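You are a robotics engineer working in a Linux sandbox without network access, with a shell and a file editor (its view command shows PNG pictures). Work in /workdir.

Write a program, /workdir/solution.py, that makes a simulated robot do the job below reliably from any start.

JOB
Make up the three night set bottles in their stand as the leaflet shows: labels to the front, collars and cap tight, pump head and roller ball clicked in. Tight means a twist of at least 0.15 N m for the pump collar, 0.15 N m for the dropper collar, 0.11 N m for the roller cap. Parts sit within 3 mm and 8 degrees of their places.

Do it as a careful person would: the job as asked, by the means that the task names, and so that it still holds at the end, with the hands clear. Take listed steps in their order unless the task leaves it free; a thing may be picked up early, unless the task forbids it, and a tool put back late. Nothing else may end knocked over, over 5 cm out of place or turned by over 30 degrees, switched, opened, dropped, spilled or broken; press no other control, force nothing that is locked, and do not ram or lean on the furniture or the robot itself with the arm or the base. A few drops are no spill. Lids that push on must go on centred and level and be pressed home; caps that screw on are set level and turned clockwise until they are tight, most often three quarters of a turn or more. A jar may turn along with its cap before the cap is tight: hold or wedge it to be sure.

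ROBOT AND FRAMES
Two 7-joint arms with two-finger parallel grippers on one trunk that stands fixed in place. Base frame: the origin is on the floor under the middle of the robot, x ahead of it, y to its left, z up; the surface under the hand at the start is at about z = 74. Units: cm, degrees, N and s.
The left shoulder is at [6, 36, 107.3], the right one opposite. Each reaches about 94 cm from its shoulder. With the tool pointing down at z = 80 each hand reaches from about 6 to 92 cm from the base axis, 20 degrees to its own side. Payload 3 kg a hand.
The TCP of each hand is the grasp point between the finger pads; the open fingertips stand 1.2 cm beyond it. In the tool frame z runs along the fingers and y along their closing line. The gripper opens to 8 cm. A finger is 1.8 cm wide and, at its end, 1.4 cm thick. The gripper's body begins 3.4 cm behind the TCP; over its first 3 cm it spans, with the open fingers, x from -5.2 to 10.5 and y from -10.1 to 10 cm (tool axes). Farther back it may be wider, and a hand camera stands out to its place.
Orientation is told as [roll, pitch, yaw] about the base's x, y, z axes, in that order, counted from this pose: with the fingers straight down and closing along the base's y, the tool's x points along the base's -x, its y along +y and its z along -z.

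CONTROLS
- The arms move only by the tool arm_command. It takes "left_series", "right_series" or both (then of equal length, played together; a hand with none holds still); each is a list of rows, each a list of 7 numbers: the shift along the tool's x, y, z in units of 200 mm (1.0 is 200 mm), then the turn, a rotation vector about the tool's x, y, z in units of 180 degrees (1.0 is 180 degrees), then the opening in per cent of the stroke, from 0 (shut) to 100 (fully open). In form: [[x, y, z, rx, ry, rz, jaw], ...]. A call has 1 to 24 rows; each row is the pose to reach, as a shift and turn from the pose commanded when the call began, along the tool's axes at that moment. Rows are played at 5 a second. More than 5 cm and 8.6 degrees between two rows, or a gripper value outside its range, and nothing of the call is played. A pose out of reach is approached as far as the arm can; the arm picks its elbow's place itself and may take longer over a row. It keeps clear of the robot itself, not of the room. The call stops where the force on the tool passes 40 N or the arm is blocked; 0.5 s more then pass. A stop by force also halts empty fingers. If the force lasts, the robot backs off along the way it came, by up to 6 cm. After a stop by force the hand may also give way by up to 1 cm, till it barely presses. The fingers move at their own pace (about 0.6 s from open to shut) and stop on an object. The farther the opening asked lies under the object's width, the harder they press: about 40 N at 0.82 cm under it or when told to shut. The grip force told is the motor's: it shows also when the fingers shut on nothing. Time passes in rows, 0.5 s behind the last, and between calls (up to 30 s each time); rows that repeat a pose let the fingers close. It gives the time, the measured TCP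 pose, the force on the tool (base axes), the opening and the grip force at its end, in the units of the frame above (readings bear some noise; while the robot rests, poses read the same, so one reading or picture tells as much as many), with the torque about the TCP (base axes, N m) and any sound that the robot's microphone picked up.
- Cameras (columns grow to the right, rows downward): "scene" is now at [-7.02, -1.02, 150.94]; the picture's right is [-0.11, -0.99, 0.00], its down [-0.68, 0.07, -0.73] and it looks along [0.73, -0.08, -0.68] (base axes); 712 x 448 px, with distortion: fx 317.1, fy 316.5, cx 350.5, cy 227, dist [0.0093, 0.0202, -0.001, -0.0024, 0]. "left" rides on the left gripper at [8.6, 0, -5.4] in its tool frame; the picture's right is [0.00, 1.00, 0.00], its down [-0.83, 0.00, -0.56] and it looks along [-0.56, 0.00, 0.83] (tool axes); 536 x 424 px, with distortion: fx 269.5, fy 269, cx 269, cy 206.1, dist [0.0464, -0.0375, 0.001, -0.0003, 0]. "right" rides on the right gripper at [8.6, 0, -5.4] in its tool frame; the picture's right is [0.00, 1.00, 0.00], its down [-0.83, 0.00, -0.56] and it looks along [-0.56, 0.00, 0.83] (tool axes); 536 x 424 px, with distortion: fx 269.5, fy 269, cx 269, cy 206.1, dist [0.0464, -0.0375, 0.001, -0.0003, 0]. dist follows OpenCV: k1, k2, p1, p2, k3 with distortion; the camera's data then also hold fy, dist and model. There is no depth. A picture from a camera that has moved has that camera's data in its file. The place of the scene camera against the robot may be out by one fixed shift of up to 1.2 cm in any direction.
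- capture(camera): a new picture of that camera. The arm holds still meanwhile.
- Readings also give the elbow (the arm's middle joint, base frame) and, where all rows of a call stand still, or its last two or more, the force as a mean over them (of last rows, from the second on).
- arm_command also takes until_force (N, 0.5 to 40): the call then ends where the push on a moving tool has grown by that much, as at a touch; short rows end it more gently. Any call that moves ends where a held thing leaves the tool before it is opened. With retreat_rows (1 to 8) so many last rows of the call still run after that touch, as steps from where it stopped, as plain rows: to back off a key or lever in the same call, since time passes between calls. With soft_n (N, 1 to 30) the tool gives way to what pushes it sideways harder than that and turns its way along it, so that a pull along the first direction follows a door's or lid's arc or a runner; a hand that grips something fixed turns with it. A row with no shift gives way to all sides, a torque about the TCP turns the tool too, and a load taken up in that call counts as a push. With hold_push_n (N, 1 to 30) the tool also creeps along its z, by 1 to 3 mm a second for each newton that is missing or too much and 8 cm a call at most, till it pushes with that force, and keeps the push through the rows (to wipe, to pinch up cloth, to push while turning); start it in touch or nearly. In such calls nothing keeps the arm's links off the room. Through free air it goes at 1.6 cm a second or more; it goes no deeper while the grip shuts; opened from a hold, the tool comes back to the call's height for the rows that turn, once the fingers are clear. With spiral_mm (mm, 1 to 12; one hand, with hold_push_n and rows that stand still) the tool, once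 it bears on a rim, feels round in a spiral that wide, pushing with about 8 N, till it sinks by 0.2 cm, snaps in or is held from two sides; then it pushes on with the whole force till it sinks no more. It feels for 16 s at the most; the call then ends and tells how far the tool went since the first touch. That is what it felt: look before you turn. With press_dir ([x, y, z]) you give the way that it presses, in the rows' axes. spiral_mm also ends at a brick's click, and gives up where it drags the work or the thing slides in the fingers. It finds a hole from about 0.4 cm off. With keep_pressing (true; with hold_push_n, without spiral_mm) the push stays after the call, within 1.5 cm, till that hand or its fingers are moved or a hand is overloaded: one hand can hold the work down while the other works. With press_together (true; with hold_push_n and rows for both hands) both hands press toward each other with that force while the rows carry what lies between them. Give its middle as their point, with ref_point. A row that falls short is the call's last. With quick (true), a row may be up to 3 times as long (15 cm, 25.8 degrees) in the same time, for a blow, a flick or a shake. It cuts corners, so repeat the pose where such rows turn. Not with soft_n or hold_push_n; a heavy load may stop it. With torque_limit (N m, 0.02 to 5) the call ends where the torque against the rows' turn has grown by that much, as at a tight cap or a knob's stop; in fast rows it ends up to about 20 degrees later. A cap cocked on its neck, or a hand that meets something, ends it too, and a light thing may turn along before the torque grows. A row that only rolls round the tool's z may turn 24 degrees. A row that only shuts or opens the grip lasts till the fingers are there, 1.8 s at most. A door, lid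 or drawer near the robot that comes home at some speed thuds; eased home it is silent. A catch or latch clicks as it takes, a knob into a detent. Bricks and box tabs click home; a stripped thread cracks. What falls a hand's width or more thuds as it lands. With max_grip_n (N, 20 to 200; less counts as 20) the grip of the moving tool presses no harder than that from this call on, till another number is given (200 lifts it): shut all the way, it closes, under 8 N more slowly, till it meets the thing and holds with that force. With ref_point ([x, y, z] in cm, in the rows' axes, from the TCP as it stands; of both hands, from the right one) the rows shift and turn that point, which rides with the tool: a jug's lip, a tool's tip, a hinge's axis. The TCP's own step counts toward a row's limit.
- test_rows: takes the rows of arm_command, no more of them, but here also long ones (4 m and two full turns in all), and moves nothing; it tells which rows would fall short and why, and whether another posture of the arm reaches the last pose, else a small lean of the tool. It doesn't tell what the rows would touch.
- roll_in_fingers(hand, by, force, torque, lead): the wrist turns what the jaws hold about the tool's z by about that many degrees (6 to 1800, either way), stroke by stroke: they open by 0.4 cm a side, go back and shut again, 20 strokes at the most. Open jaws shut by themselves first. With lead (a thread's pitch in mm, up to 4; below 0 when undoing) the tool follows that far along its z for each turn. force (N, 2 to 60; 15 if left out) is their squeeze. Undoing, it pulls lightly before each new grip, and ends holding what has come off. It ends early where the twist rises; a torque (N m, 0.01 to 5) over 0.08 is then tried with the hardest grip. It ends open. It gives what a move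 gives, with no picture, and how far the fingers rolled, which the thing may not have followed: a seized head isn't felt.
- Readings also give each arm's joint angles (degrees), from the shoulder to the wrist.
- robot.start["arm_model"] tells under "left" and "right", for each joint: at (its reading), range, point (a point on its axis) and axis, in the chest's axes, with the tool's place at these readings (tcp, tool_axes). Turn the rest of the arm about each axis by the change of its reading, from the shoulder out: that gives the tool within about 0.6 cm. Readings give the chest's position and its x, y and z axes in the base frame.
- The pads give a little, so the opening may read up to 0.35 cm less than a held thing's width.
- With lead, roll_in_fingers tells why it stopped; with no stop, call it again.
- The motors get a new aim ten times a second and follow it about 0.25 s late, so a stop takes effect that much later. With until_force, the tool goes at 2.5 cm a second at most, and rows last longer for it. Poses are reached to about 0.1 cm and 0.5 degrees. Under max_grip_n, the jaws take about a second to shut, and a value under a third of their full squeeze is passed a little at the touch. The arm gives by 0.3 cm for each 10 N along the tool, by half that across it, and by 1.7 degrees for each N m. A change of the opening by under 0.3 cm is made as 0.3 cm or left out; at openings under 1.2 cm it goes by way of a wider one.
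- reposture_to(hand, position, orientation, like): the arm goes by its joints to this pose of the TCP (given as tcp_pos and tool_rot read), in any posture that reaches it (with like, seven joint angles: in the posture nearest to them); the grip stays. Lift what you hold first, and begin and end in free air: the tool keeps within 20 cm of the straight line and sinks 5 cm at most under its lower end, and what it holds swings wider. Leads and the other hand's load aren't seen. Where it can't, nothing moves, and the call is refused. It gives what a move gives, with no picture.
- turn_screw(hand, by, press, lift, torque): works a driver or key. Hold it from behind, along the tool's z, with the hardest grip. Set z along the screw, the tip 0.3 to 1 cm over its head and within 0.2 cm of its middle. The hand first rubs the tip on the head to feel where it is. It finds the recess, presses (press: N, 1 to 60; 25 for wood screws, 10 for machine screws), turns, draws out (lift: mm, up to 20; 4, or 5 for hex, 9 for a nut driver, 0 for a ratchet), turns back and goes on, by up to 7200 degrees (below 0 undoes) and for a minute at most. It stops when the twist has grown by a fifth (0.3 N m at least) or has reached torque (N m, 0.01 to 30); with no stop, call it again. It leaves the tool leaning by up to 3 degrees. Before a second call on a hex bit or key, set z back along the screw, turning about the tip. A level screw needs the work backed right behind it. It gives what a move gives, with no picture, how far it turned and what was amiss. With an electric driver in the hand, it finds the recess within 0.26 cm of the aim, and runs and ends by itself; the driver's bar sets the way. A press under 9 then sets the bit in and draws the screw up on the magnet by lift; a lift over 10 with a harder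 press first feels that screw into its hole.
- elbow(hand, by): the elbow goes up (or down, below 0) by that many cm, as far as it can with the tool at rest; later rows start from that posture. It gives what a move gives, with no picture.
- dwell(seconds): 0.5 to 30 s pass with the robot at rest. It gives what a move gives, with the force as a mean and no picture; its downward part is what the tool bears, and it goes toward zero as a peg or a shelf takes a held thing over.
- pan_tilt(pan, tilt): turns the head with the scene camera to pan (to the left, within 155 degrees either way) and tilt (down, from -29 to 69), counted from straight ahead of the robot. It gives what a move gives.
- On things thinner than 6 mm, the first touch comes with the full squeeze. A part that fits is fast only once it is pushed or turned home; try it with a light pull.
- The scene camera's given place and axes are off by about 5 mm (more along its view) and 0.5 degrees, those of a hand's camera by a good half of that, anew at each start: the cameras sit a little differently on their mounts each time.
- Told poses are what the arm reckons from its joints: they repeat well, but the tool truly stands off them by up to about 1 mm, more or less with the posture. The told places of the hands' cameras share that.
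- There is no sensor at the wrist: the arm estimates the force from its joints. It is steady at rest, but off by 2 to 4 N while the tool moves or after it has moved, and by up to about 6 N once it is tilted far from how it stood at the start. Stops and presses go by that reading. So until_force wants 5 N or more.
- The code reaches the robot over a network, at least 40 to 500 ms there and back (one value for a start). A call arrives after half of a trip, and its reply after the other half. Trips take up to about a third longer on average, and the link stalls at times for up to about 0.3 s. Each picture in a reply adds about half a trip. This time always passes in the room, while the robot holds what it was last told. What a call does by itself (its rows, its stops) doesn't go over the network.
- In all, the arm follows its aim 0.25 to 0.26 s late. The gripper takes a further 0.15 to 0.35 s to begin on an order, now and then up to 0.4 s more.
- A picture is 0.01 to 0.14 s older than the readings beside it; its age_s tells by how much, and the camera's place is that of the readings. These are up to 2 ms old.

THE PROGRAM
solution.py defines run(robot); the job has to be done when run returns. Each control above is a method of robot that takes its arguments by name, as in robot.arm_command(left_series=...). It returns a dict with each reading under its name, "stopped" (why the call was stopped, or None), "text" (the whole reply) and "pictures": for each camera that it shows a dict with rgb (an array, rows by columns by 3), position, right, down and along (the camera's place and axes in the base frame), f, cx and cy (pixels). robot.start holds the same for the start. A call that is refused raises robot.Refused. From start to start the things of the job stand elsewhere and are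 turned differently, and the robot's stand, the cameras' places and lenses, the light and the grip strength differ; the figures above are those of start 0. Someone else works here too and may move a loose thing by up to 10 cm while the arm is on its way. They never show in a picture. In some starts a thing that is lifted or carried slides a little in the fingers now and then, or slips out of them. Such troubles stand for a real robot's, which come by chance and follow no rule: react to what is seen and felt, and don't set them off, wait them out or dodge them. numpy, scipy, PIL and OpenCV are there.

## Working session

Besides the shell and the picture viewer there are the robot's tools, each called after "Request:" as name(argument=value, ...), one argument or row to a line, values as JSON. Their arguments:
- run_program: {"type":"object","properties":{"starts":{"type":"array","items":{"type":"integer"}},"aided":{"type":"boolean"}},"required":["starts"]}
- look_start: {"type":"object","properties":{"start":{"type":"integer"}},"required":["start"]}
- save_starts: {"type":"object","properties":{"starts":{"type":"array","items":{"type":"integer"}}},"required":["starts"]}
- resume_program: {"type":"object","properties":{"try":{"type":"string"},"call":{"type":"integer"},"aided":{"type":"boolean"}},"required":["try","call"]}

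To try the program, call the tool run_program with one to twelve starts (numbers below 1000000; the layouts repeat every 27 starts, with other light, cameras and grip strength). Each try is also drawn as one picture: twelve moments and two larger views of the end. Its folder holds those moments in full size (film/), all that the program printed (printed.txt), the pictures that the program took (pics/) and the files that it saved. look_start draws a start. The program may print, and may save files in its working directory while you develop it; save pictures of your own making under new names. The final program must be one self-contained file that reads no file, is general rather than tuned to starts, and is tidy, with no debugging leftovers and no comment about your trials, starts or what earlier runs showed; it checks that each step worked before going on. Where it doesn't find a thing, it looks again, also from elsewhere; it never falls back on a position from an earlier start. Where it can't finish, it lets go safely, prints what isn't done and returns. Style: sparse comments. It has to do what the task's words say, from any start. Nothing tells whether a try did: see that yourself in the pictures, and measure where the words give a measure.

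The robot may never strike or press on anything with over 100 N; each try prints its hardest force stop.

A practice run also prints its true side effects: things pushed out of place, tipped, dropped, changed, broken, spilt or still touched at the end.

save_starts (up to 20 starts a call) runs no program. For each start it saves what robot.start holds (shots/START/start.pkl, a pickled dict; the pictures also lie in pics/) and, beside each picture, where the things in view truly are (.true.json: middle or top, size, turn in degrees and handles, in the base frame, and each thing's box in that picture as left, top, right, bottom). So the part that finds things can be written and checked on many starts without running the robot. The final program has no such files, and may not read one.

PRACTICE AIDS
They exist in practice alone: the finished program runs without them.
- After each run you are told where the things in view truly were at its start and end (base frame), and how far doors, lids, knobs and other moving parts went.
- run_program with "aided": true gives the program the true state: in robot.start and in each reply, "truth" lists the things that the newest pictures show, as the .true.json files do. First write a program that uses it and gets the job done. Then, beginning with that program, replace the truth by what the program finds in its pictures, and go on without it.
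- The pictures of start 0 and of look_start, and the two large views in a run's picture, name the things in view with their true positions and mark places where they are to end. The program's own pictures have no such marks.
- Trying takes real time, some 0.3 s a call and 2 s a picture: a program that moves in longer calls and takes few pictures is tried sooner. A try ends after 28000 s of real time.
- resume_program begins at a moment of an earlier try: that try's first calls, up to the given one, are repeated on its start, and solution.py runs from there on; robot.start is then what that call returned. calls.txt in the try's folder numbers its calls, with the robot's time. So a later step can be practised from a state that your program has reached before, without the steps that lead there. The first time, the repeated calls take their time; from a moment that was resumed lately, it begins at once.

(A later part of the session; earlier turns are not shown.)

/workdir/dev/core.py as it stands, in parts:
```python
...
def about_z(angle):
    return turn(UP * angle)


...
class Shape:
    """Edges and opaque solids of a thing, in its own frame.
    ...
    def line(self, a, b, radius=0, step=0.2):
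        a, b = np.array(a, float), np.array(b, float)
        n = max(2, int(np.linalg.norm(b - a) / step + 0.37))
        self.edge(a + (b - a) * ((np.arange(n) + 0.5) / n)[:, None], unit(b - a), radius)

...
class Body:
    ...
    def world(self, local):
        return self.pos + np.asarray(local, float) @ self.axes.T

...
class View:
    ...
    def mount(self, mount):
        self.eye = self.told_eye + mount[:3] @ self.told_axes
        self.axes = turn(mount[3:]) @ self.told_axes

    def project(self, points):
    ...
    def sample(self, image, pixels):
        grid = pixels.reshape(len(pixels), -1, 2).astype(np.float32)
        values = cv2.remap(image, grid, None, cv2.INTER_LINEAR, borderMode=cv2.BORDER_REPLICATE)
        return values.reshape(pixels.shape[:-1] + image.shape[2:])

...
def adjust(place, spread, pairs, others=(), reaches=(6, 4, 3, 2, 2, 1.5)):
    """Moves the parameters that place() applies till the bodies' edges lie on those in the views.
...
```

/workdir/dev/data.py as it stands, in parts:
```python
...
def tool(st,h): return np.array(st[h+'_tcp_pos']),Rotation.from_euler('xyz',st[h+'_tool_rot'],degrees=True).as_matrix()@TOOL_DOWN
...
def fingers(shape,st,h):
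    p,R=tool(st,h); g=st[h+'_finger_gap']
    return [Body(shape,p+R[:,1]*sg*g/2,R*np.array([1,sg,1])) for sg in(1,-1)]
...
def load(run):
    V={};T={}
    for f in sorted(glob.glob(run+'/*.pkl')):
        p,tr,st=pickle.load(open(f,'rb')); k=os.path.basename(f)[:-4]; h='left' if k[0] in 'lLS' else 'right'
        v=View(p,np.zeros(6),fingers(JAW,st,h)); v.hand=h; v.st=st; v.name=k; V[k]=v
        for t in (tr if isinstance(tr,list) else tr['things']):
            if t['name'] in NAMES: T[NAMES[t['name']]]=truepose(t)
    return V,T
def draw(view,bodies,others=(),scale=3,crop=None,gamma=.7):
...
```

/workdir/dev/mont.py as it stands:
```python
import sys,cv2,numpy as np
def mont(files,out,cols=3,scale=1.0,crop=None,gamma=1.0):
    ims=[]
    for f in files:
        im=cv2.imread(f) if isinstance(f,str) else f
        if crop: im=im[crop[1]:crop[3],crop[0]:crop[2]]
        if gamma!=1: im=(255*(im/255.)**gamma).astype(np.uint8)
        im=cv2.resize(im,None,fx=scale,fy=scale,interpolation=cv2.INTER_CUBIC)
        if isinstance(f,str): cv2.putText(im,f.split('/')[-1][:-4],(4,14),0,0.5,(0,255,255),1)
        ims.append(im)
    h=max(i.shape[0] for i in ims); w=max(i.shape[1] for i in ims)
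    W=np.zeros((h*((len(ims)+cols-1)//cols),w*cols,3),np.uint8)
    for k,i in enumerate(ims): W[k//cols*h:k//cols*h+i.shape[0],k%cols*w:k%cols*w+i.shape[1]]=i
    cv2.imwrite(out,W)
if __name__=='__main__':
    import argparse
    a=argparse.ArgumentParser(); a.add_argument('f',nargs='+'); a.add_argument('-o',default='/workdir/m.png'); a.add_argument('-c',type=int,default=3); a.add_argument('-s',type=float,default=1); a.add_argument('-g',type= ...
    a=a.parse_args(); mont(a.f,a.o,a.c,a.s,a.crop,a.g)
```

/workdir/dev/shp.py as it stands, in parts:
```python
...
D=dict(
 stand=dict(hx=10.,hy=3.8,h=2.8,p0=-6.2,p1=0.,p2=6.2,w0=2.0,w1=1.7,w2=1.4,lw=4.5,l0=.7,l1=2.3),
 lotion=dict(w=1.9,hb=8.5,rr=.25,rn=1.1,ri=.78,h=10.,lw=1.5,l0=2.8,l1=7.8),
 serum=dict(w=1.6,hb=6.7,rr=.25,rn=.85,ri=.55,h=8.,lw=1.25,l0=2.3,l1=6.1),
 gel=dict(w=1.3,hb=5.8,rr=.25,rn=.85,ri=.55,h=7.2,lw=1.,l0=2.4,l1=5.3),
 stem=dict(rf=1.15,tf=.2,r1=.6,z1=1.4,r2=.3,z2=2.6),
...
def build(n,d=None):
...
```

View /workdir/m.png

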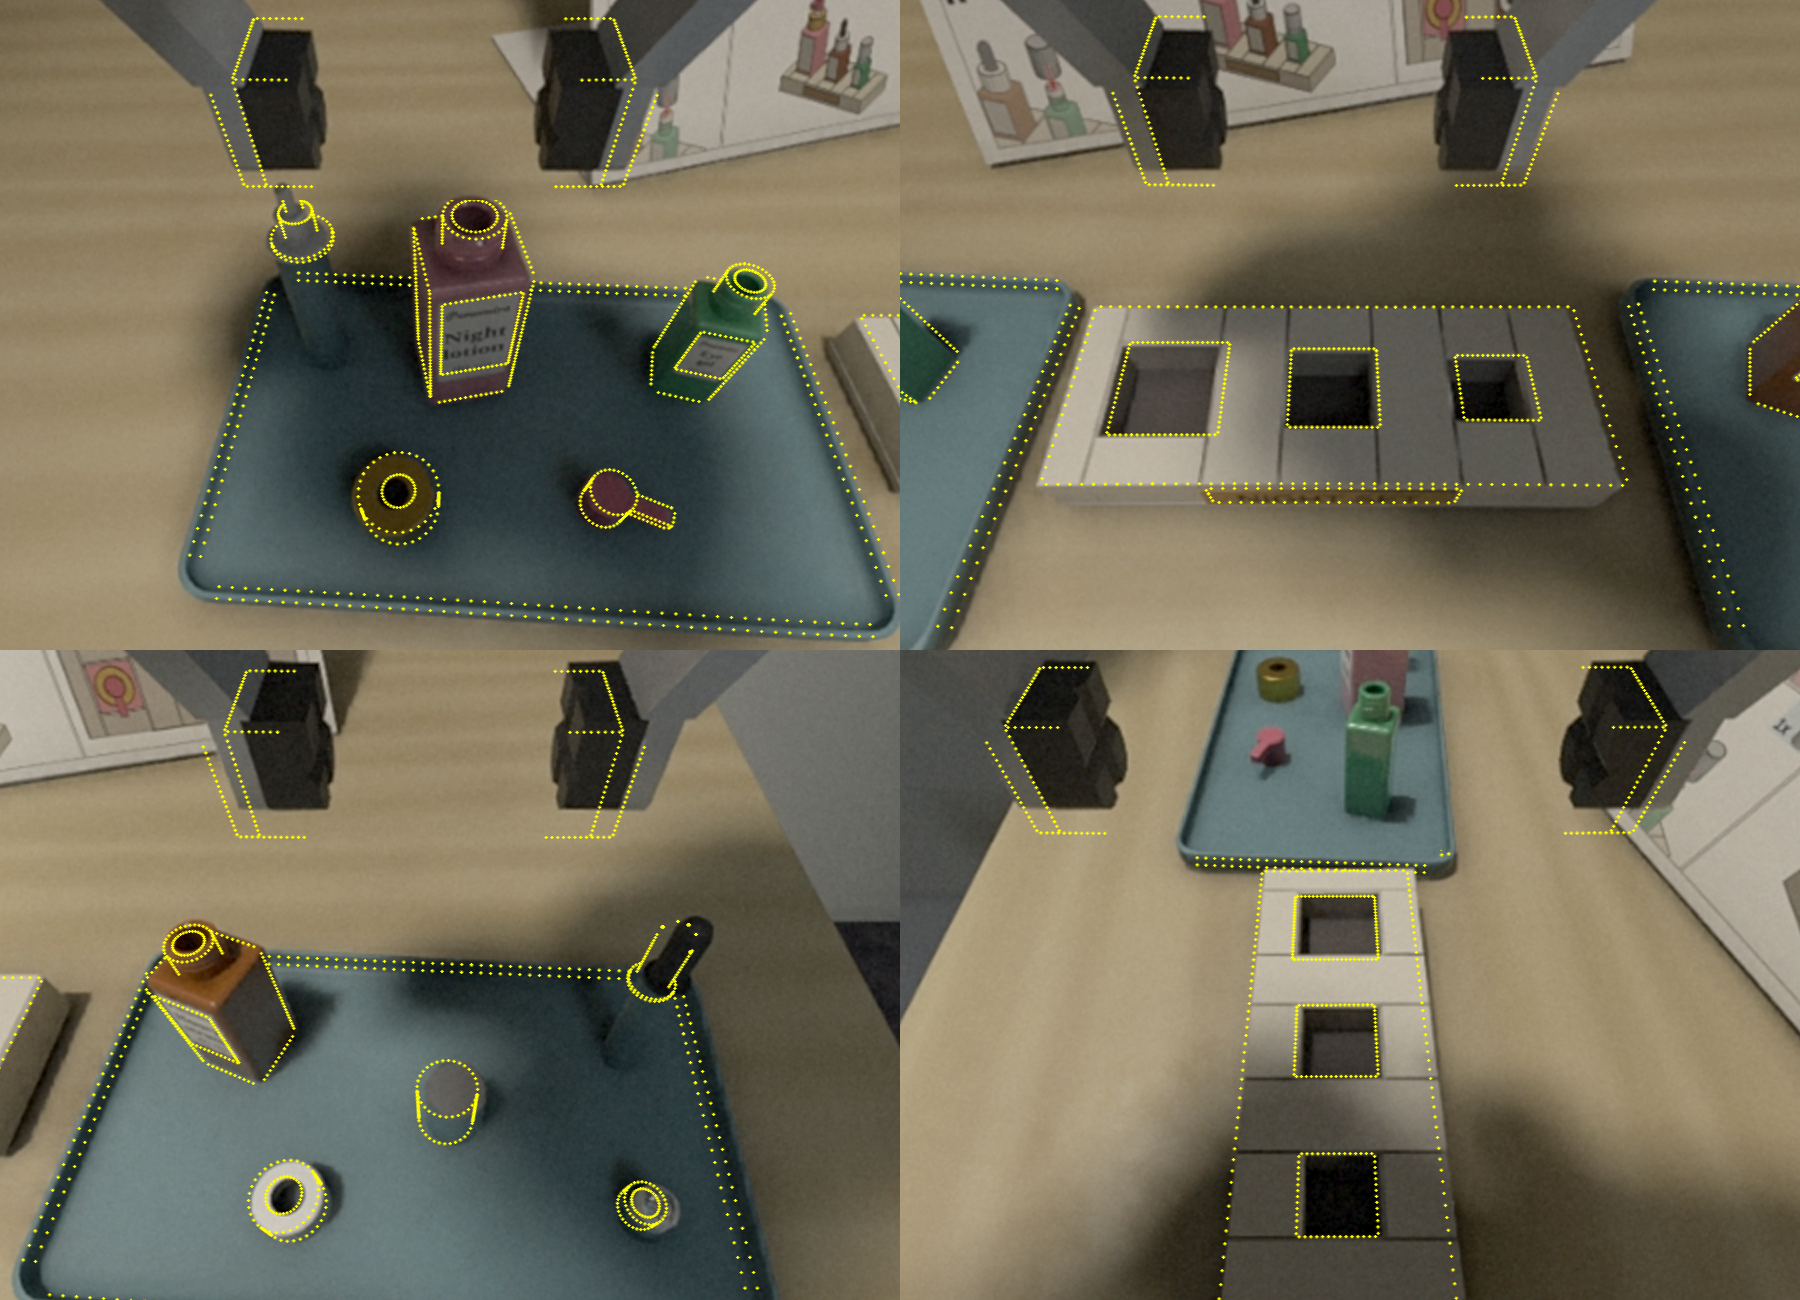

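```bash
cd /workdir/dev; cat > fitdims.py <<'E'
from data import *
import copy,time
D['finger'].update(z0=-.85,z1=.85,t=.95)
D['stand'].update(p0=-6.4,p2=6.0,w0=2.05,w1=1.75,w2=1.45)
D['lotion'].update(l0=2.3,l1=7.5);D['serum'].update(l0=2.3,l1=6.);D['gel'].update(l0=2.3,l1=5.1,rn=.8,ri=.5)
D['ltray'].update(hx=13.6,hy=8.1,h=1.4);D['rtray']=D['ltray']
runs=[load(r) for r in sorted(glob.glob('../runs/007_*'))+['../runs/005_start12']]
R=[]
for V,T in runs:
    R.append(dict(V=V,T=T,B={n:Body(build(n),*T[n]) for n in T},M={'left':np.zeros(6),'right':np.zeros(6)}))
def near(v,b): return np.linalg.norm(v.eye-b.pos)<36
def fitmount(r,h,reaches):
    vs=[v for v in r['V'].values() if v.hand==h]; m0=r['M'][h].copy()
    def place(x):
        for v in vs: v.mount(m0+x)
    pairs=[(v,b) for v in vs for n,b in r['B'].items() if near(v,b) and n in('stand','lotion','serum','gel','pcollar','dcollar')]
    x,sh=adjust(place,[1]*6,pairs,list(r['B'].values()),reaches); r['M'][h]=m0+x
    return sh
FIX=dict(stand=['h'],lotion=['rr'],serum=['rr'],gel=['rr'],ltray=['c'])
def fitshape(n,reaches):
    keys=[k for k in D[n] if k not in FIX.get(n,[])]; d0=dict(D[n]); bs=[r['B'][n] for r in R if n in r['B']]
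    P0=[(b.pos.copy(),b.axes.copy()) for b in bs]; TP=[r['T'][n] for r in R if n in r['B']]
    last=[None]
    def place(x):
        key=tuple(x[:len(keys)])
        if key!=last[0]:
            D[n].update({k:d0[k]+x[i] for i,k in enumerate(keys)}); s=build(n); last[0]=key
            for b in bs: b.shape=s
        for i,b in enumerate(bs):
            y=x[len(keys)+3*i:][:3]; b.pos=P0[i][0]+[y[0],y[1],0]; b.axes=about_z(y[2])@P0[i][1]
    pairs=[(v,r['B'][n]) for r in R if n in r['B'] for v in r['V'].values() if near(v,r['B'][n])]
    for v,b in pairs: pass
    blk={}
    for r in R:
        for v in r['V'].values(): blk[v]=v.blockers; v.blockers=v.blockers+[b for k,b in r['B'].items() if k!=n]
    x,sh=adjust(place,[.3]*len(keys)+[.01,.01,.1]*len(bs),pairs,(),reaches)
    for v in blk: v.blockers=blk[v]
    print(n,round(sh,2),{k:round(float(v),3) for k,v in D[n].items()},np.round([(b.pos-t[0])[:2] for b,t in zip(bs,TP)],2).tolist(),flush=True)
for it,reaches in enumerate([(8,6,4,3),(3,2,2),(2,1.5,1.5)]):
    for r in R:
        print([ (round(fitmount(r,h,reaches),2),r['M'][h].round(3).tolist()) for h in r['M']],flush=True)
    for n in ['stand','lotion','serum','gel','pcollar','dcollar']+(['cap','head','stem','pipette','ball','ltray'] if it else []): fitshape(n,(4,3,2,2) if it<2 else reaches)
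pickle.dump((D,[r['M'] for r in R],[{n:(b.pos,b.axes) for n,b in r['B'].items()} for r in R]),open('dims.pkl','wb'))
E
time python3 fitdims.py | tail -17
```

```text
[(0.79, [0.22, 0.088, 0.18, -0.36, 0.03, -0.097]), (0.62, [-0.026, -0.175, -0.132, -0.004, -0.06, 0.21])]
[(0.6, [-0.009, -0.063, -0.03, 0.34, 0.236, 0.059]), (0.76, [0.154, -0.107, 0.482, 0.06, -0.33, 0.046])]
[(0.75, [0.143, -0.099, -0.166, -0.108, 0.44, -0.142]), (0.71, [-0.104, 0.104, -0.058, 0.036, 0.012, -0.23])]
[(0.59, [0.108, -0.096, 0.609, 0.163, -0.049, 0.053]), (0.77, [0.061, -0.179, -0.07, -0.007, -0.234, 0.048])]
[(0.72, [0.459, 0.064, 0.115, -0.016, -0.021, 0.128]), (0.8, [0.116, -0.113, -0.599, -0.3, -0.127, -0.053])]
stand 0.66 {'hx': 9.94, 'hy': 3.809, 'h': 2.8, 'p0': -6.343, 'p1': -0.0, 'p2': 5.948, 'w0': 1.93, 'w1': 1.624, 'w2': 1.362, 'lw': 4.532, 'l0': 0.889, 'l1': 2.309} [[0.03, -0.02], [-0.04, -0.01], [-0.02, -0.02], [-0.04, -0.01], [-0.03, 0.05]]
lotion 0.74 {'w': 1.889, 'hb': 8.589, 'rr': 0.25, 'rn': 1.199, 'ri': 0.717, 'h': 9.926, 'lw': 1.518, 'l0': 2.363, 'l1': 7.209} [[0.03, 0.01], [-0.06, 0.02], [0.01, 0.02], [-0.01, -0.02], [-0.0, -0.01]]
serum 0.78 {'w': 1.57, 'hb': 6.62, 'rr': 0.25, 'rn': 0.878, 'ri': 0.571, 'h': 7.987, 'lw': 1.217, 'l0': 2.395, 'l1': 6.045} [[0.03, -0.02], [-0.0, -0.02], [-0.02, 0.03], [-0.0, -0.0], [0.03, -0.02]]
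gel 0.71 {'w': 1.273, 'hb': 5.82, 'rr': 0.25, 'rn': 0.779, 'ri': 0.516, 'h': 7.156, 'lw': 0.916, 'l0': 2.362, 'l1': 5.225} [[0.01, 0.01], [-0.07, 0.04], [-0.02, 0.0], [-0.02, -0.02], [-0.04, -0.0]]
pcollar 0.73 {'r': 1.604, 'h': 1.715, 'ri': 0.615} [[0.01, 0.02], [-0.01, 0.05], [-0.0, 0.03], [0.01, -0.01], [0.03, 0.02]]
dcollar 0.71 {'r': 1.297, 'h': 1.844, 'ri': 0.613} [[-0.0, 0.01], [0.0, -0.02], [0.02, 0.02], [0.04, -0.02], [0.02, 0.02]]
cap 0.68 {'r': 1.193, 'h': 3.13} [[0.01, -0.02], [-0.01, -0.03], [0.01, 0.0], [0.0, -0.01], [0.03, 0.05]]
head 0.74 {'r': 0.906, 'h': 1.665, 'w': 0.353, 'z0': 1.166, 'z1': 1.691, 'l': 2.384} [[-0.02, -0.01], [-0.01, 0.01], [0.03, 0.0], [0.0, -0.03], [-0.03, 0.02]]
stem 0.6 {'rf': 1.132, 'tf': 0.196, 'r1': 0.592, 'z1': 1.404, 'r2': 0.261, 'z2': 2.609} [[0.01, 0.02], [-0.01, 0.03], [0.0, 0.02], [-0.01, -0.02], [0.02, -0.0]]
pipette 0.7 {'rf': 0.817, 'tf': 0.027, 'r1': 0.585, 'z2': 3.205} [[0.02, 0.02], [-0.0, -0.05], [0.02, 0.02], [0.01, -0.02], [0.01, 0.03]]
ball 0.63 {'r': 0.761, 'h': 0.877, 'rb': 0.445, 'zb': 0.9} [[0.0, -0.0], [0.01, -0.01], [-0.0, 0.01], [0.01, -0.01], [0.02, 0.02]]
ltray 0.52 {'hx': 13.536, 'hy': 7.953, 'h': 1.357, 'rr': 0.096, 'c': 1.2} [[0.02, -0.01], [-0.03, 0.02], [-0.0, -0.0], [0.01, -0.0], [0.04, 0.01]]
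real	0m35.649s
user	0m41.364s
sys	0m0.489s
```

```bash
cd /workdir/dev; cat > t2.py <<'E'
from data import *
from mont import mont
D2,M,P=pickle.load(open('dims.pkl','rb')); D.update(D2)
runs=[load(r) for r in sorted(glob.glob('../runs/007_*'))+['../runs/005_start12']]
for (V,T),m in zip(runs,M):
    for v in V.values(): v.mount(m[v.hand])
# rectified stand
xs=np.arange(-10.6,10.6,.0125); ys=np.arange(4.2,-4.2,-.0125)
G=np.stack(np.meshgrid(xs,ys),-1); G=np.concatenate([G,np.full(G.shape[:2]+(1,),2.8)],-1)
acc=0;n=0
for (V,T),p in zip(runs[:4],P):
    b=Body(None,*p['stand'])
    for k in['l_s1','r_s1','l_s0','r_s0','l_s4','r_s4','l_s3','r_s3']:
        v=V[k]; acc=acc+v.sample(v.rgb.astype(np.float32),v.project(b.world(G)));n+=1
im=acc/n; g=im.mean(2)
row=g[(abs(ys)>2.5)&(abs(ys)<3.5)].mean(0); row=row-cv2.GaussianBlur(row[None],(0,0),15)[0]
from scipy.signal import find_peaks
print('seams',xs[find_peaks(-row,height=4,distance=40)[0]].round(3))
cv2.imwrite('../m.png',np.clip(im[...,::-1]*1.4,0,255))
# fingers
for (V,T),m in zip(runs,M):
  for h in('left','right'):
    vs=[v for v in V.values() if v.hand==h]
    keys=list(D['finger']); d0=dict(hx=.9,t=.95,t2=1.4,z0=-.85,z1=.85); bs={v:fingers(build('finger'),v.st,h) for v in vs}; p0={v:[b.pos.copy() for b in bs[v]] for v in vs}
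    for v in vs: v.blockers=[]
    def place(x):
        s=build('finger',{k:d0[k]+x[i] for i,k in enumerate(keys)})
        for v in vs:
            for b,p in zip(bs[v],p0[v]): b.shape=s; b.pos=p+tool(v.st,h)[1]@[x[5],x[6],0]
    x,sh=adjust(place,[.3]*7,[(v,b) for v in vs for b in bs[v]],(),(5,3,2,2,1.5))
    print(h,round(sh,2),{k:round(float(d0[k]+x[i]),3) for i,k in enumerate(keys)},x[5:].round(3))
    if h=='left': v=vs[1]; cv2.imwrite('../m2.png',draw(v,bs[v],(),5,(260,110)))
E
python3 t2.py
```

```text
seams [-10.088  -8.438  -4.388  -1.713   1.75    4.612   7.45   10.1  ]
left 0.39 {'hx': 0.865, 't': 0.832, 't2': 1.3, 'z0': -0.922, 'z1': 0.732} [0.21  0.011]
right 0.36 {'hx': 0.901, 't': 0.905, 't2': 1.397, 'z0': -0.858, 'z1': 0.974} [0.051 0.067]
left 0.4 {'hx': 0.944, 't': 0.841, 't2': 1.323, 'z0': -0.932, 'z1': 0.725} [0.134 0.001]
right 0.29 {'hx': 0.877, 't': 0.861, 't2': 1.34, 'z0': -0.87, 'z1': 0.838} [ 0.107 -0.042]
left 0.4 {'hx': 0.873, 't': 0.821, 't2': 1.306, 'z0': -0.966, 'z1': 0.806} [ 0.247 -0.022]
right 0.32 {'hx': 0.84, 't': 0.854, 't2': 1.343, 'z0': -0.917, 'z1': 0.819} [0.101 0.008]
left 0.38 {'hx': 0.881, 't': 0.946, 't2': 1.432, 'z0': -0.769, 'z1': 0.89} [-0.176  0.065]
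right 0.31 {'hx': 0.931, 't': 0.883, 't2': 1.366, 'z0': -0.806, 'z1': 0.85} [ 0.025 -0.099]
left 0.34 {'hx': 0.905, 't': 0.949, 't2': 1.428, 'z0': -0.832, 'z1': 1.003} [0.003 0.147]
right 0.27 {'hx': 0.853, 't': 0.928, 't2': 1.413, 'z0': -0.775, 'z1': 0.926} [-0.012  0.046][ WARN:0@3.548] global loadsave.cpp:1063 imwrite_ Unsupported depth image for selected encoder is fallbacked to CV_8U.
```

View /workdir/m.png

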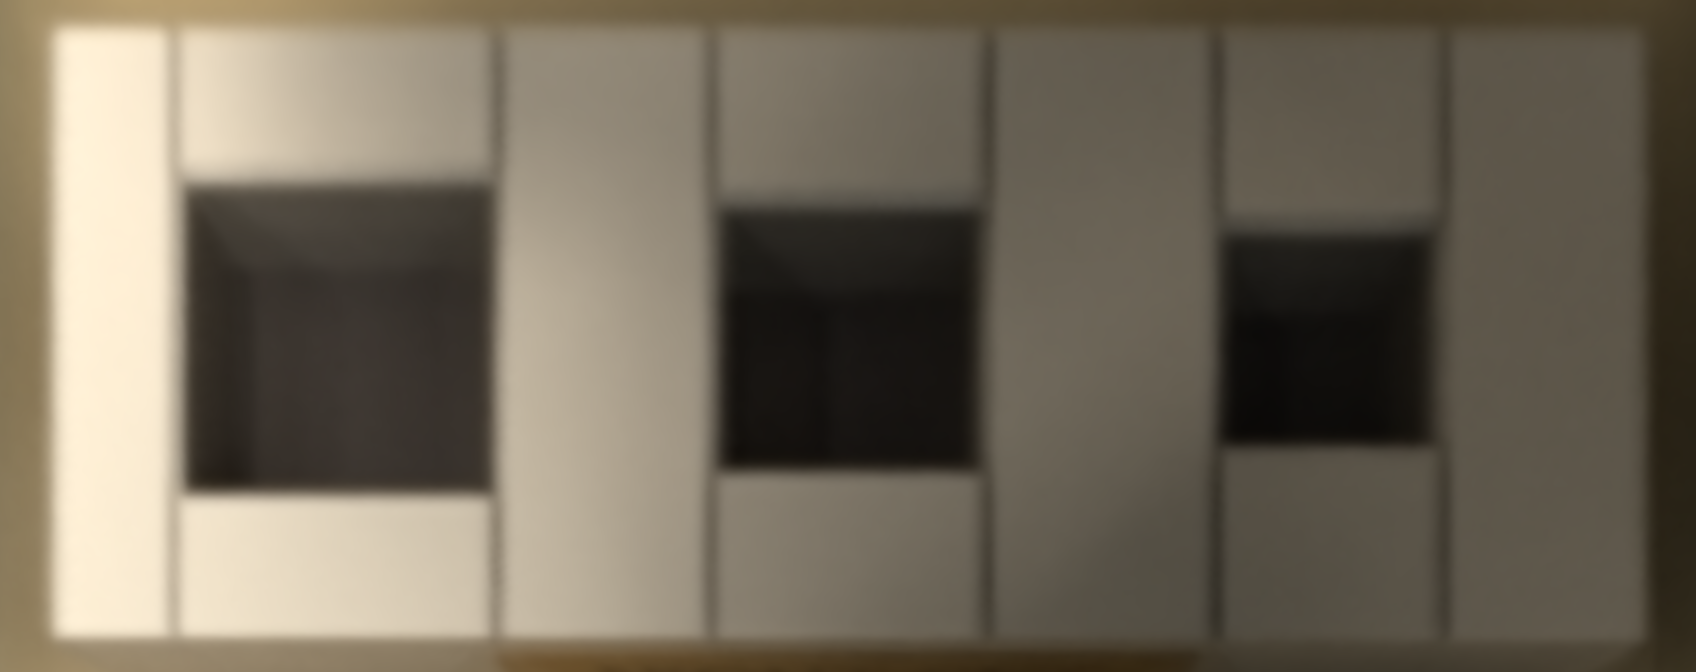

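View /workdir/m2.png

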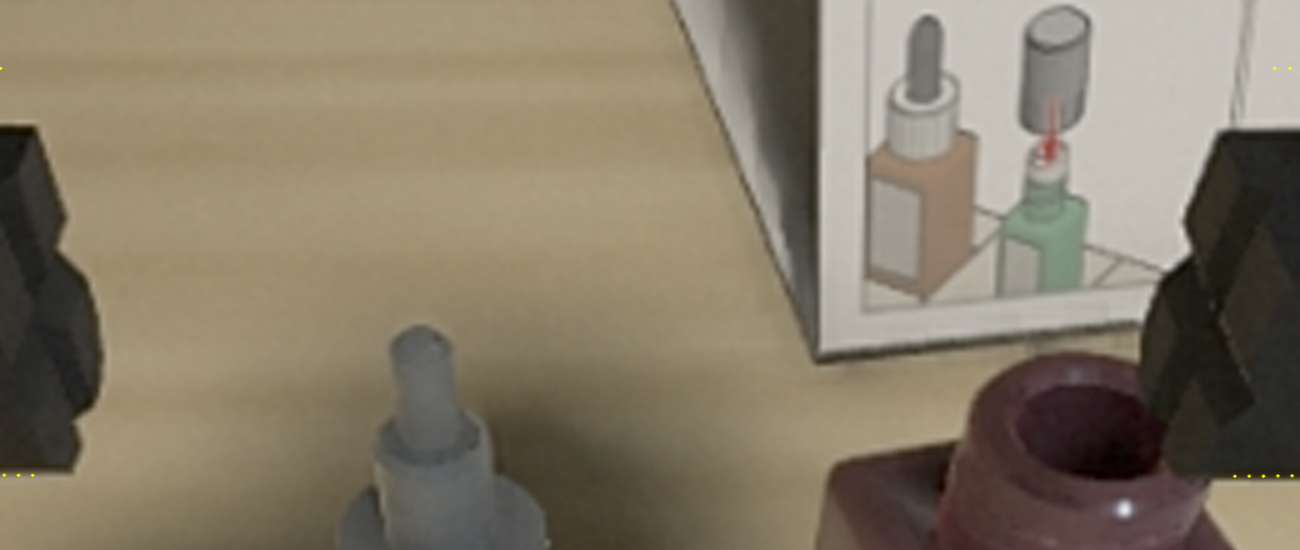

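```bash
cd /workdir/dev; cat > t3.py <<'E'
from data import *
import sys
D2,M,P=pickle.load(open('dims.pkl','rb')); D.update(D2)
D['stand'].update(hx=9.98,hy=3.8,p0=-6.4,p2=6.0,w0=1.94,w1=1.64,w2=1.35)
runs=[load(r) for r in sorted(glob.glob('../runs/007_*'))]
for (V,T),m,p in zip(runs,M,P):
  for h in('left','right'):
    vs=[v for v in V.values() if v.hand==h]
    B={n:Body(build(n),*T[n]) for n in ('stand','lotion','serum','gel','pcollar','dcollar')}
    f0=vs[0].focal.copy(); e0=[v.told_eye.copy() for v in vs]; p0={n:b.pos.copy() for n,b in B.items()}
    pairs=[(v,b) for v in vs for b in B.values() if np.linalg.norm(v.eye-b.pos)<36]
    for fs in(1e-3,2):
        def place(x):
            for i,v in enumerate(vs):
                v.focal=f0*(1+x[6]/100); v.told_eye=e0[i]; v.mount(m[h]+x[:6])
            for i,n in enumerate(B): B[n].pos=p0[n]+x[7:10]+x[10+3*i:13+3*i]
        x,sh=adjust(place,[1]*6+[fs]+[.1]*3+[.01]*18,pairs,list(B.values()),(3,2,2,1.5,1.5))
        F=build('finger',dict(hx=.88,t=.9,t2=1.38,z0=-.86,z1=.86))
        bs={v:fingers(F,v.st,h) for v in vs}; q0={v:[b.pos.copy() for b in bs[v]] for v in vs}; blk={v:v.blockers for v in vs}
        for v in vs: v.blockers=[]
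        def pl(y):
            for v in vs:
                for b,q in zip(bs[v],q0[v]): b.pos=q+tool(v.st,h)[1]@y
        y,s2=adjust(pl,[.3]*3,[(v,b) for v in vs for b in bs[v]],(),(6,4,3,2,1.5))
        for v in vs: v.blockers=blk[v]
        print(h,round(sh,3),'mount',(m[h]+x[:6]).round(2),'f%',x[6].round(2),'shift',x[7:10].round(2),'finger',y.round(2),round(s2,2),f0)
E
time python3 t3.py
```

```text
left 0.787 mount [ 0.23  0.11  0.23 -0.39  0.01 -0.1 ] f% -0.0 shift [ 0.05  0.03 -0.04] finger [0.04 0.03 0.  ] 0.34 [269.5 269. ]
left 0.79 mount [ 0.23  0.1   0.28 -0.38 -0.01 -0.11] f% -0.25 shift [ 0.04  0.03 -0.04] finger [0.03 0.02 0.03] 0.34 [269.5 269. ]
right 0.811 mount [-0.08 -0.13  0.02  0.15 -0.    0.14] f% 0.0 shift [ 0.19 -0.09 -0.05] finger [-0.05 -0.01  0.16] 0.37 [269.5 269. ]
right 0.814 mount [-0.08 -0.11 -0.08  0.13 -0.    0.13] f% 0.45 shift [ 0.2  -0.09 -0.04] finger [-0.03 -0.    0.11] 0.37 [269.5 269. ]
left 0.732 mount [ 0.01 -0.   -0.03  0.17  0.08  0.09] f% 0.0 shift [-0.05  0.13 -0.01] finger [ 0.09  0.06 -0.08] 0.38 [269.5 269. ]
left 0.734 mount [ 0.01 -0.   -0.08  0.16  0.09  0.09] f% 0.25 shift [-0.05  0.13 -0.01] finger [ 0.1   0.07 -0.11] 0.38 [269.5 269. ]
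right 0.81 mount [ 0.15 -0.04  0.53 -0.08 -0.16  0.03] f% -0.0 shift [ 0.   -0.11 -0.02] finger [-0.02 -0.08  0.05] 0.28 [269.5 269. ]
right 0.813 mount [ 0.16 -0.06  0.62 -0.06 -0.14  0.03] f% -0.45 shift [-0.   -0.12 -0.03] finger [-0.02 -0.1   0.08] 0.27 [269.5 269. ]
left 0.785 mount [ 0.15 -0.09 -0.13 -0.08  0.33 -0.06] f% -0.0 shift [ 0.03  0.08 -0.01] finger [ 0.12 -0.01  0.04] 0.39 [269.5 269. ]
left 0.782 mount [ 0.1  -0.08 -0.04 -0.07  0.21 -0.1 ] f% -0.58 shift [0.03 0.07 0.  ] finger [ 0.08 -0.04  0.07] 0.39 [269.5 269. ]
right 0.818 mount [-0.03  0.11 -0.12 -0.07 -0.06 -0.22] f% -0.0 shift [-0.08  0.12 -0.  ] finger [-0.08  0.05  0.06] 0.29 [269.5 269. ]
right 0.816 mount [-0.03  0.11 -0.08 -0.06 -0.06 -0.22] f% -0.17 shift [-0.08  0.12 -0.  ] finger [ 0.03  0.11 -0.01] 0.31 [269.5 269. ]
left 0.672 mount [ 0.09 -0.21  0.59  0.12 -0.09  0.  ] f% 0.0 shift [-0.1  -0.01 -0.12] finger [0.01 0.05 0.04] 0.35 [269.5 269. ]
left 0.672 mount [ 0.09 -0.21  0.56  0.11 -0.08  0.  ] f% 0.17 shift [-0.1  -0.02 -0.11] finger [0.01 0.05 0.02] 0.35 [269.5 269. ]
right 0.847 mount [ 0.07 -0.1  -0.03 -0.09 -0.09 -0.  ] f% 0.0 shift [ 0.05 -0.09 -0.  ] finger [-0.04 -0.12  0.03] 0.31 [269.5 269. ]
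right 0.848 mount [ 0.07 -0.1  -0.03 -0.09 -0.09 -0.  ] f% 0.02 shift [ 0.05 -0.09 -0.  ] finger [-0.04 -0.12  0.02] 0.31 [269.5 269. ]
real	0m15.358s
user	0m22.037s
sys	0m0.203s
```

```bash
cd /workdir/dev; cat > t4.py <<'E'
from data import *
from mont import mont
V,T=load('../runs/007_start16')
out=[]
F=build('finger',dict(hx=.88,t=.9,t2=1.38,z0=-.86,z1=.86))
for h,m in(('left',[0.23,0.11,0.23,-0.39,0.01,-0.1]),('right',[-0.08,-0.13,0.02,0.15,0,0.14])):
  for k in['_s0','_s1','_s3']:
    v=V[h[0]+k]; v.mount(np.array(m)); v.blockers=[]
    im=draw(v,fingers(F,v.st,h),(),5,None,.5)
    a=im[200:800]; c=im.shape[1]//2; w={'_s0':[(450,950),(1750,2250)],'_s1':[(700,1200),(1500,2000)],'_s3':[(850,1850)]}[k]
    out.append(np.hstack([a[:,x0:x1] for x0,x1 in w]))
mont(out,'../m.png',3,.6)
E
python3 t4.py
```

```text
(no output)
```

View /workdir/m.png

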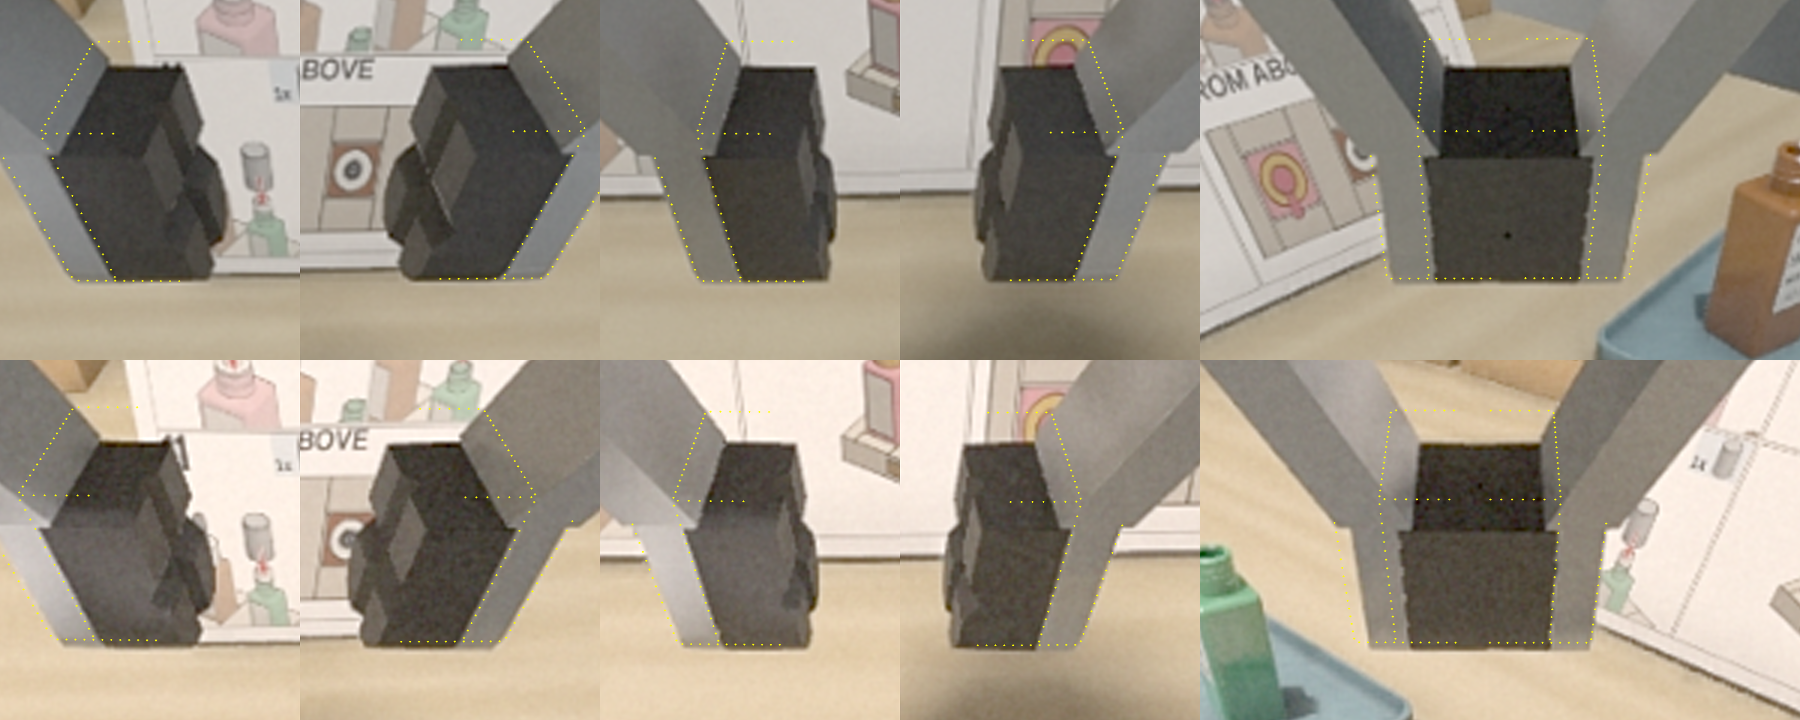

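```bash
cd /workdir/dev; cat > t5.py <<'E'
from data import *
D2,M,P=pickle.load(open('dims.pkl','rb')); D.update(D2)
D['stand'].update(hx=9.98,hy=3.8,p0=-6.4,p2=6.0,w0=1.94,w1=1.64,w2=1.35)
runs=[load(r) for r in sorted(glob.glob('../runs/007_*'))]
def fshape(d):
    d=type('o',(),d); s=Shape()
    s.line((d.hx,0.25,d.z1),(d.hx,d.t2-.1,d.z1),step=.1); s.line((d.hx,0.25,d.z0),(d.hx,d.t-.1,d.z0),step=.1); s.line((-d.hb,0.25,d.z0),(-d.hb,d.t-.1,d.z0),step=.1)
    s.line((d.hx,d.t,d.z0+.1),(d.hx,d.t,d.z1-.1),step=.1);  s.line((d.hx,d.t2,d.z0+.2),(d.hx,d.t2,d.z1-.1),step=.1)
    return s
H=[]
for (V,T),m in zip(runs,M):
  for h in('left','right'):
    vs=[v for v in V.values() if v.hand==h]
    B={n:Body(build(n),*T[n]) for n in ('stand','lotion','serum','gel','pcollar','dcollar')}
    p0={n:b.pos.copy() for n,b in B.items()}
    pairs=[(v,b) for v in vs for b in B.values() if np.linalg.norm(v.eye-b.pos)<36]
    def place(x):
        for i,v in enumerate(vs): v.mount(m[h]+x[:6])
        for i,n in enumerate(B): B[n].pos=p0[n]+x[7:10]+x[10+3*i:13+3*i]
    x,sh=adjust(place,[1]*6+[1]+[.1]*3+[.01]*18,pairs,list(B.values()),(3,2,2,1.5,1.5))
    H.append((h,vs,m[h]+x[:6]))
    for v in vs: v.blockers=[]
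pickle.dump([x[2] for x in H],open('mounts.pkl','wb'))
d0=dict(hx=.85,hb=.85,t=.9,t2=1.38,z0=-.55,z1=.9); keys=list(d0)
bs={v:fingers(fshape(d0),v.st,h) for h,vs,_ in H for v in vs}; q0={v:[b.pos.copy() for b in bs[v]] for v in bs}; RR={v:tool(v.st,v.hand)[1] for v in bs}
def place(x):
    s=fshape({k:d0[k]+x[i] for i,k in enumerate(keys)})
    for j,(h,vs,_) in enumerate(H):
        for v in vs:
            for b,p in zip(bs[v],q0[v]): b.shape=s; b.pos=p+RR[v]@x[6+3*j:9+3*j]
x,sh=adjust(place,[.5]*6+[.05]*24,[(v,b) for v in bs for b in bs[v]],(),(6,5,4,3,2,2,1.5))
print(round(sh,2),{k:round(float(d0[k]+x[i]),3) for i,k in enumerate(keys)}); print(x[6:].reshape(-1,3).round(3))
# per-view lateral offsets
for h,vs,_ in H[:4]:
    o=[]
    for v in vs:
        base=[b.pos.copy() for b in bs[v]]
        def pl(y):
            for b,p,sg in zip(bs[v],base,(1,-1)): b.pos=p+RR[v]@[y[0],y[1]+sg*y[2],0]
        y,_=adjust(pl,[.2]*3,[(v,b) for b in bs[v]],(),(2,1.5)); o.append(f"{v.st[h+'_finger_gap']}:{y[0]:.2f},{y[1]:.2f},{y[2]:.2f}")
    print(' '.join(o))
E
time python3 t5.py
```

```text
0.54 {'hx': 1.008, 'hb': 0.705, 't': 0.837, 't2': 1.312, 'z0': -0.674, 'z1': 0.803}
[[ 0.014  0.029 -0.023]
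 [-0.062 -0.017  0.133]
 [ 0.045  0.042 -0.088]
 [-0.048 -0.07   0.023]
 [ 0.088 -0.007  0.022]
 [ 0.001  0.1   -0.055]
 [-0.026  0.057  0.03 ]
 [-0.009 -0.123 -0.045]]
7.99:-0.00,0.00,-0.00 4.0:-0.01,-0.02,0.04 7.99:0.04,-0.02,-0.02 0.0:0.05,-0.01,-0.02 7.99:0.02,0.00,-0.01 7.99:0.01,-0.04,0.02 7.99:-0.01,0.04,-0.01 4.0:-0.00,0.02,0.04 7.99:0.00,0.01,0.00 0.0:-0.02,0.01,-0.02 7.99:0.10,-0.03,-0.03
7.99:-0.03,0.01,0.00 4.0:-0.07,0.01,0.05 7.99:0.03,-0.01,-0.01 0.0:-0.03,-0.06,-0.01 7.99:-0.08,0.06,0.09 7.99:0.02,0.01,-0.01 7.99:-0.08,-0.01,0.05 4.0:0.07,0.04,0.02 7.99:0.01,-0.02,0.00 0.0:0.02,-0.00,-0.02 7.99:0.04,0.03,-0.03
7.97:0.03,-0.00,-0.02 3.97:-0.00,0.04,0.04 7.97:0.00,0.03,0.01 0.0:-0.02,-0.03,-0.02 8.0:-0.01,0.00,-0.00 8.0:0.03,0.02,-0.01 8.0:-0.00,0.00,-0.00 4.0:-0.05,0.02,0.05 8.0:0.01,-0.01,0.00 0.0:0.00,0.04,-0.02 7.97:0.06,0.02,-0.00
7.97:0.01,-0.04,0.04 3.97:0.00,-0.02,0.07 7.97:0.09,0.00,-0.07 0.0:0.07,0.03,-0.02 8.0:-0.12,-0.04,0.05 8.0:-0.01,0.00,0.06 8.0:0.01,-0.02,-0.01 4.0:-0.00,0.00,0.00 8.0:-0.07,-0.03,0.02 0.0:0.04,0.05,-0.01 7.97:-0.01,0.01,-0.01
real	0m10.280s
user	0m15.244s
sys	0m0.136s
```

```bash
cd /workdir/dev; cat > t6.py <<'E'
from data import *
from mont import mont
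V,T=load('../runs/007_start16')
out=[]
for k,v in V.items():
    p,R=tool(v.st,v.hand); print(k,((v.told_eye-p)@R).round(3),(v.told_axes@R)[[0,2]].round(4).ravel())
ims=[cv2.rotate(V[k].rgb[...,::-1],cv2.ROTATE_180)[55:150,95:200] for k in ['r_s0','r_s2','r_s4','r_s5','r_t0','r_t2']]
mont(ims,'../m.png',6,3,gamma=.55)
E
python3 t6.py | cut -c1-110 | head -14
```

```text
l_s0 [ 8.629  0.011 -5.365] [-9.000e-04  1.000e+00  0.000e+00 -5.626e-01 -6.000e-04  8.267e-01]
l_s1 [ 8.631 -0.011 -5.355] [-1.300e-03  1.000e+00  5.000e-04 -5.630e-01 -1.200e-03  8.265e-01]
l_s2 [ 8.651e+00 -5.000e-03 -5.340e+00] [-1.100e-03  1.000e+00  3.000e-04 -5.629e-01 -9.000e-04  8.265e-01]
l_s3 [ 8.676e+00 -5.000e-03 -5.361e+00] [-1.600e-03  1.000e+00 -4.000e-04 -5.622e-01 -5.000e-04  8.270e-01]
l_s4 [ 8.639  0.011 -5.355] [-2.000e-04  1.000e+00  1.300e-03 -5.626e-01 -1.200e-03  8.267e-01]
l_s5 [ 8.672e+00 -2.000e-03 -5.298e+00] [-3.300e-03  1.000e+00  6.000e-04 -5.643e-01 -2.400e-03  8.256e-01]
l_t0 [ 8.62  0.05 -5.35] [-8.000e-04  1.000e+00 -2.000e-04 -5.630e-01 -3.000e-04  8.265e-01]
l_t1 [ 8.65  0.03 -5.37] [-1.200e-03  1.000e+00 -3.000e-04 -5.629e-01 -5.000e-04  8.265e-01]
l_t2 [ 8.644  0.023 -5.36 ] [-1.000e-03  1.000e+00 -1.000e-04 -5.627e-01 -4.000e-04  8.266e-01]
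l_t3 [ 8.619  0.025 -5.36 ] [-1.600e-03  1.000e+00  5.000e-04 -5.629e-01 -1.400e-03  8.265e-01]
l_t4 [ 8.691 -0.015 -5.327] [-1.300e-03  1.000e+00  1.000e-04 -5.628e-01 -8.000e-04  8.266e-01]
r_s0 [ 8.53  -0.041 -5.39 ] [-1.200e-03  1.000e+00  4.000e-04 -5.630e-01 -1.000e-03  8.265e-01]
r_s1 [ 8.511 -0.04  -5.43 ] [-1.600e-03  1.000e+00 -0.000e+00 -5.620e-01 -9.000e-04  8.271e-01]
r_s2 [ 8.64  -0.12  -5.435] [-1.500e-03  1.000e+00  2.000e-04 -5.627e-01 -1.000e-03  8.267e-01]
```

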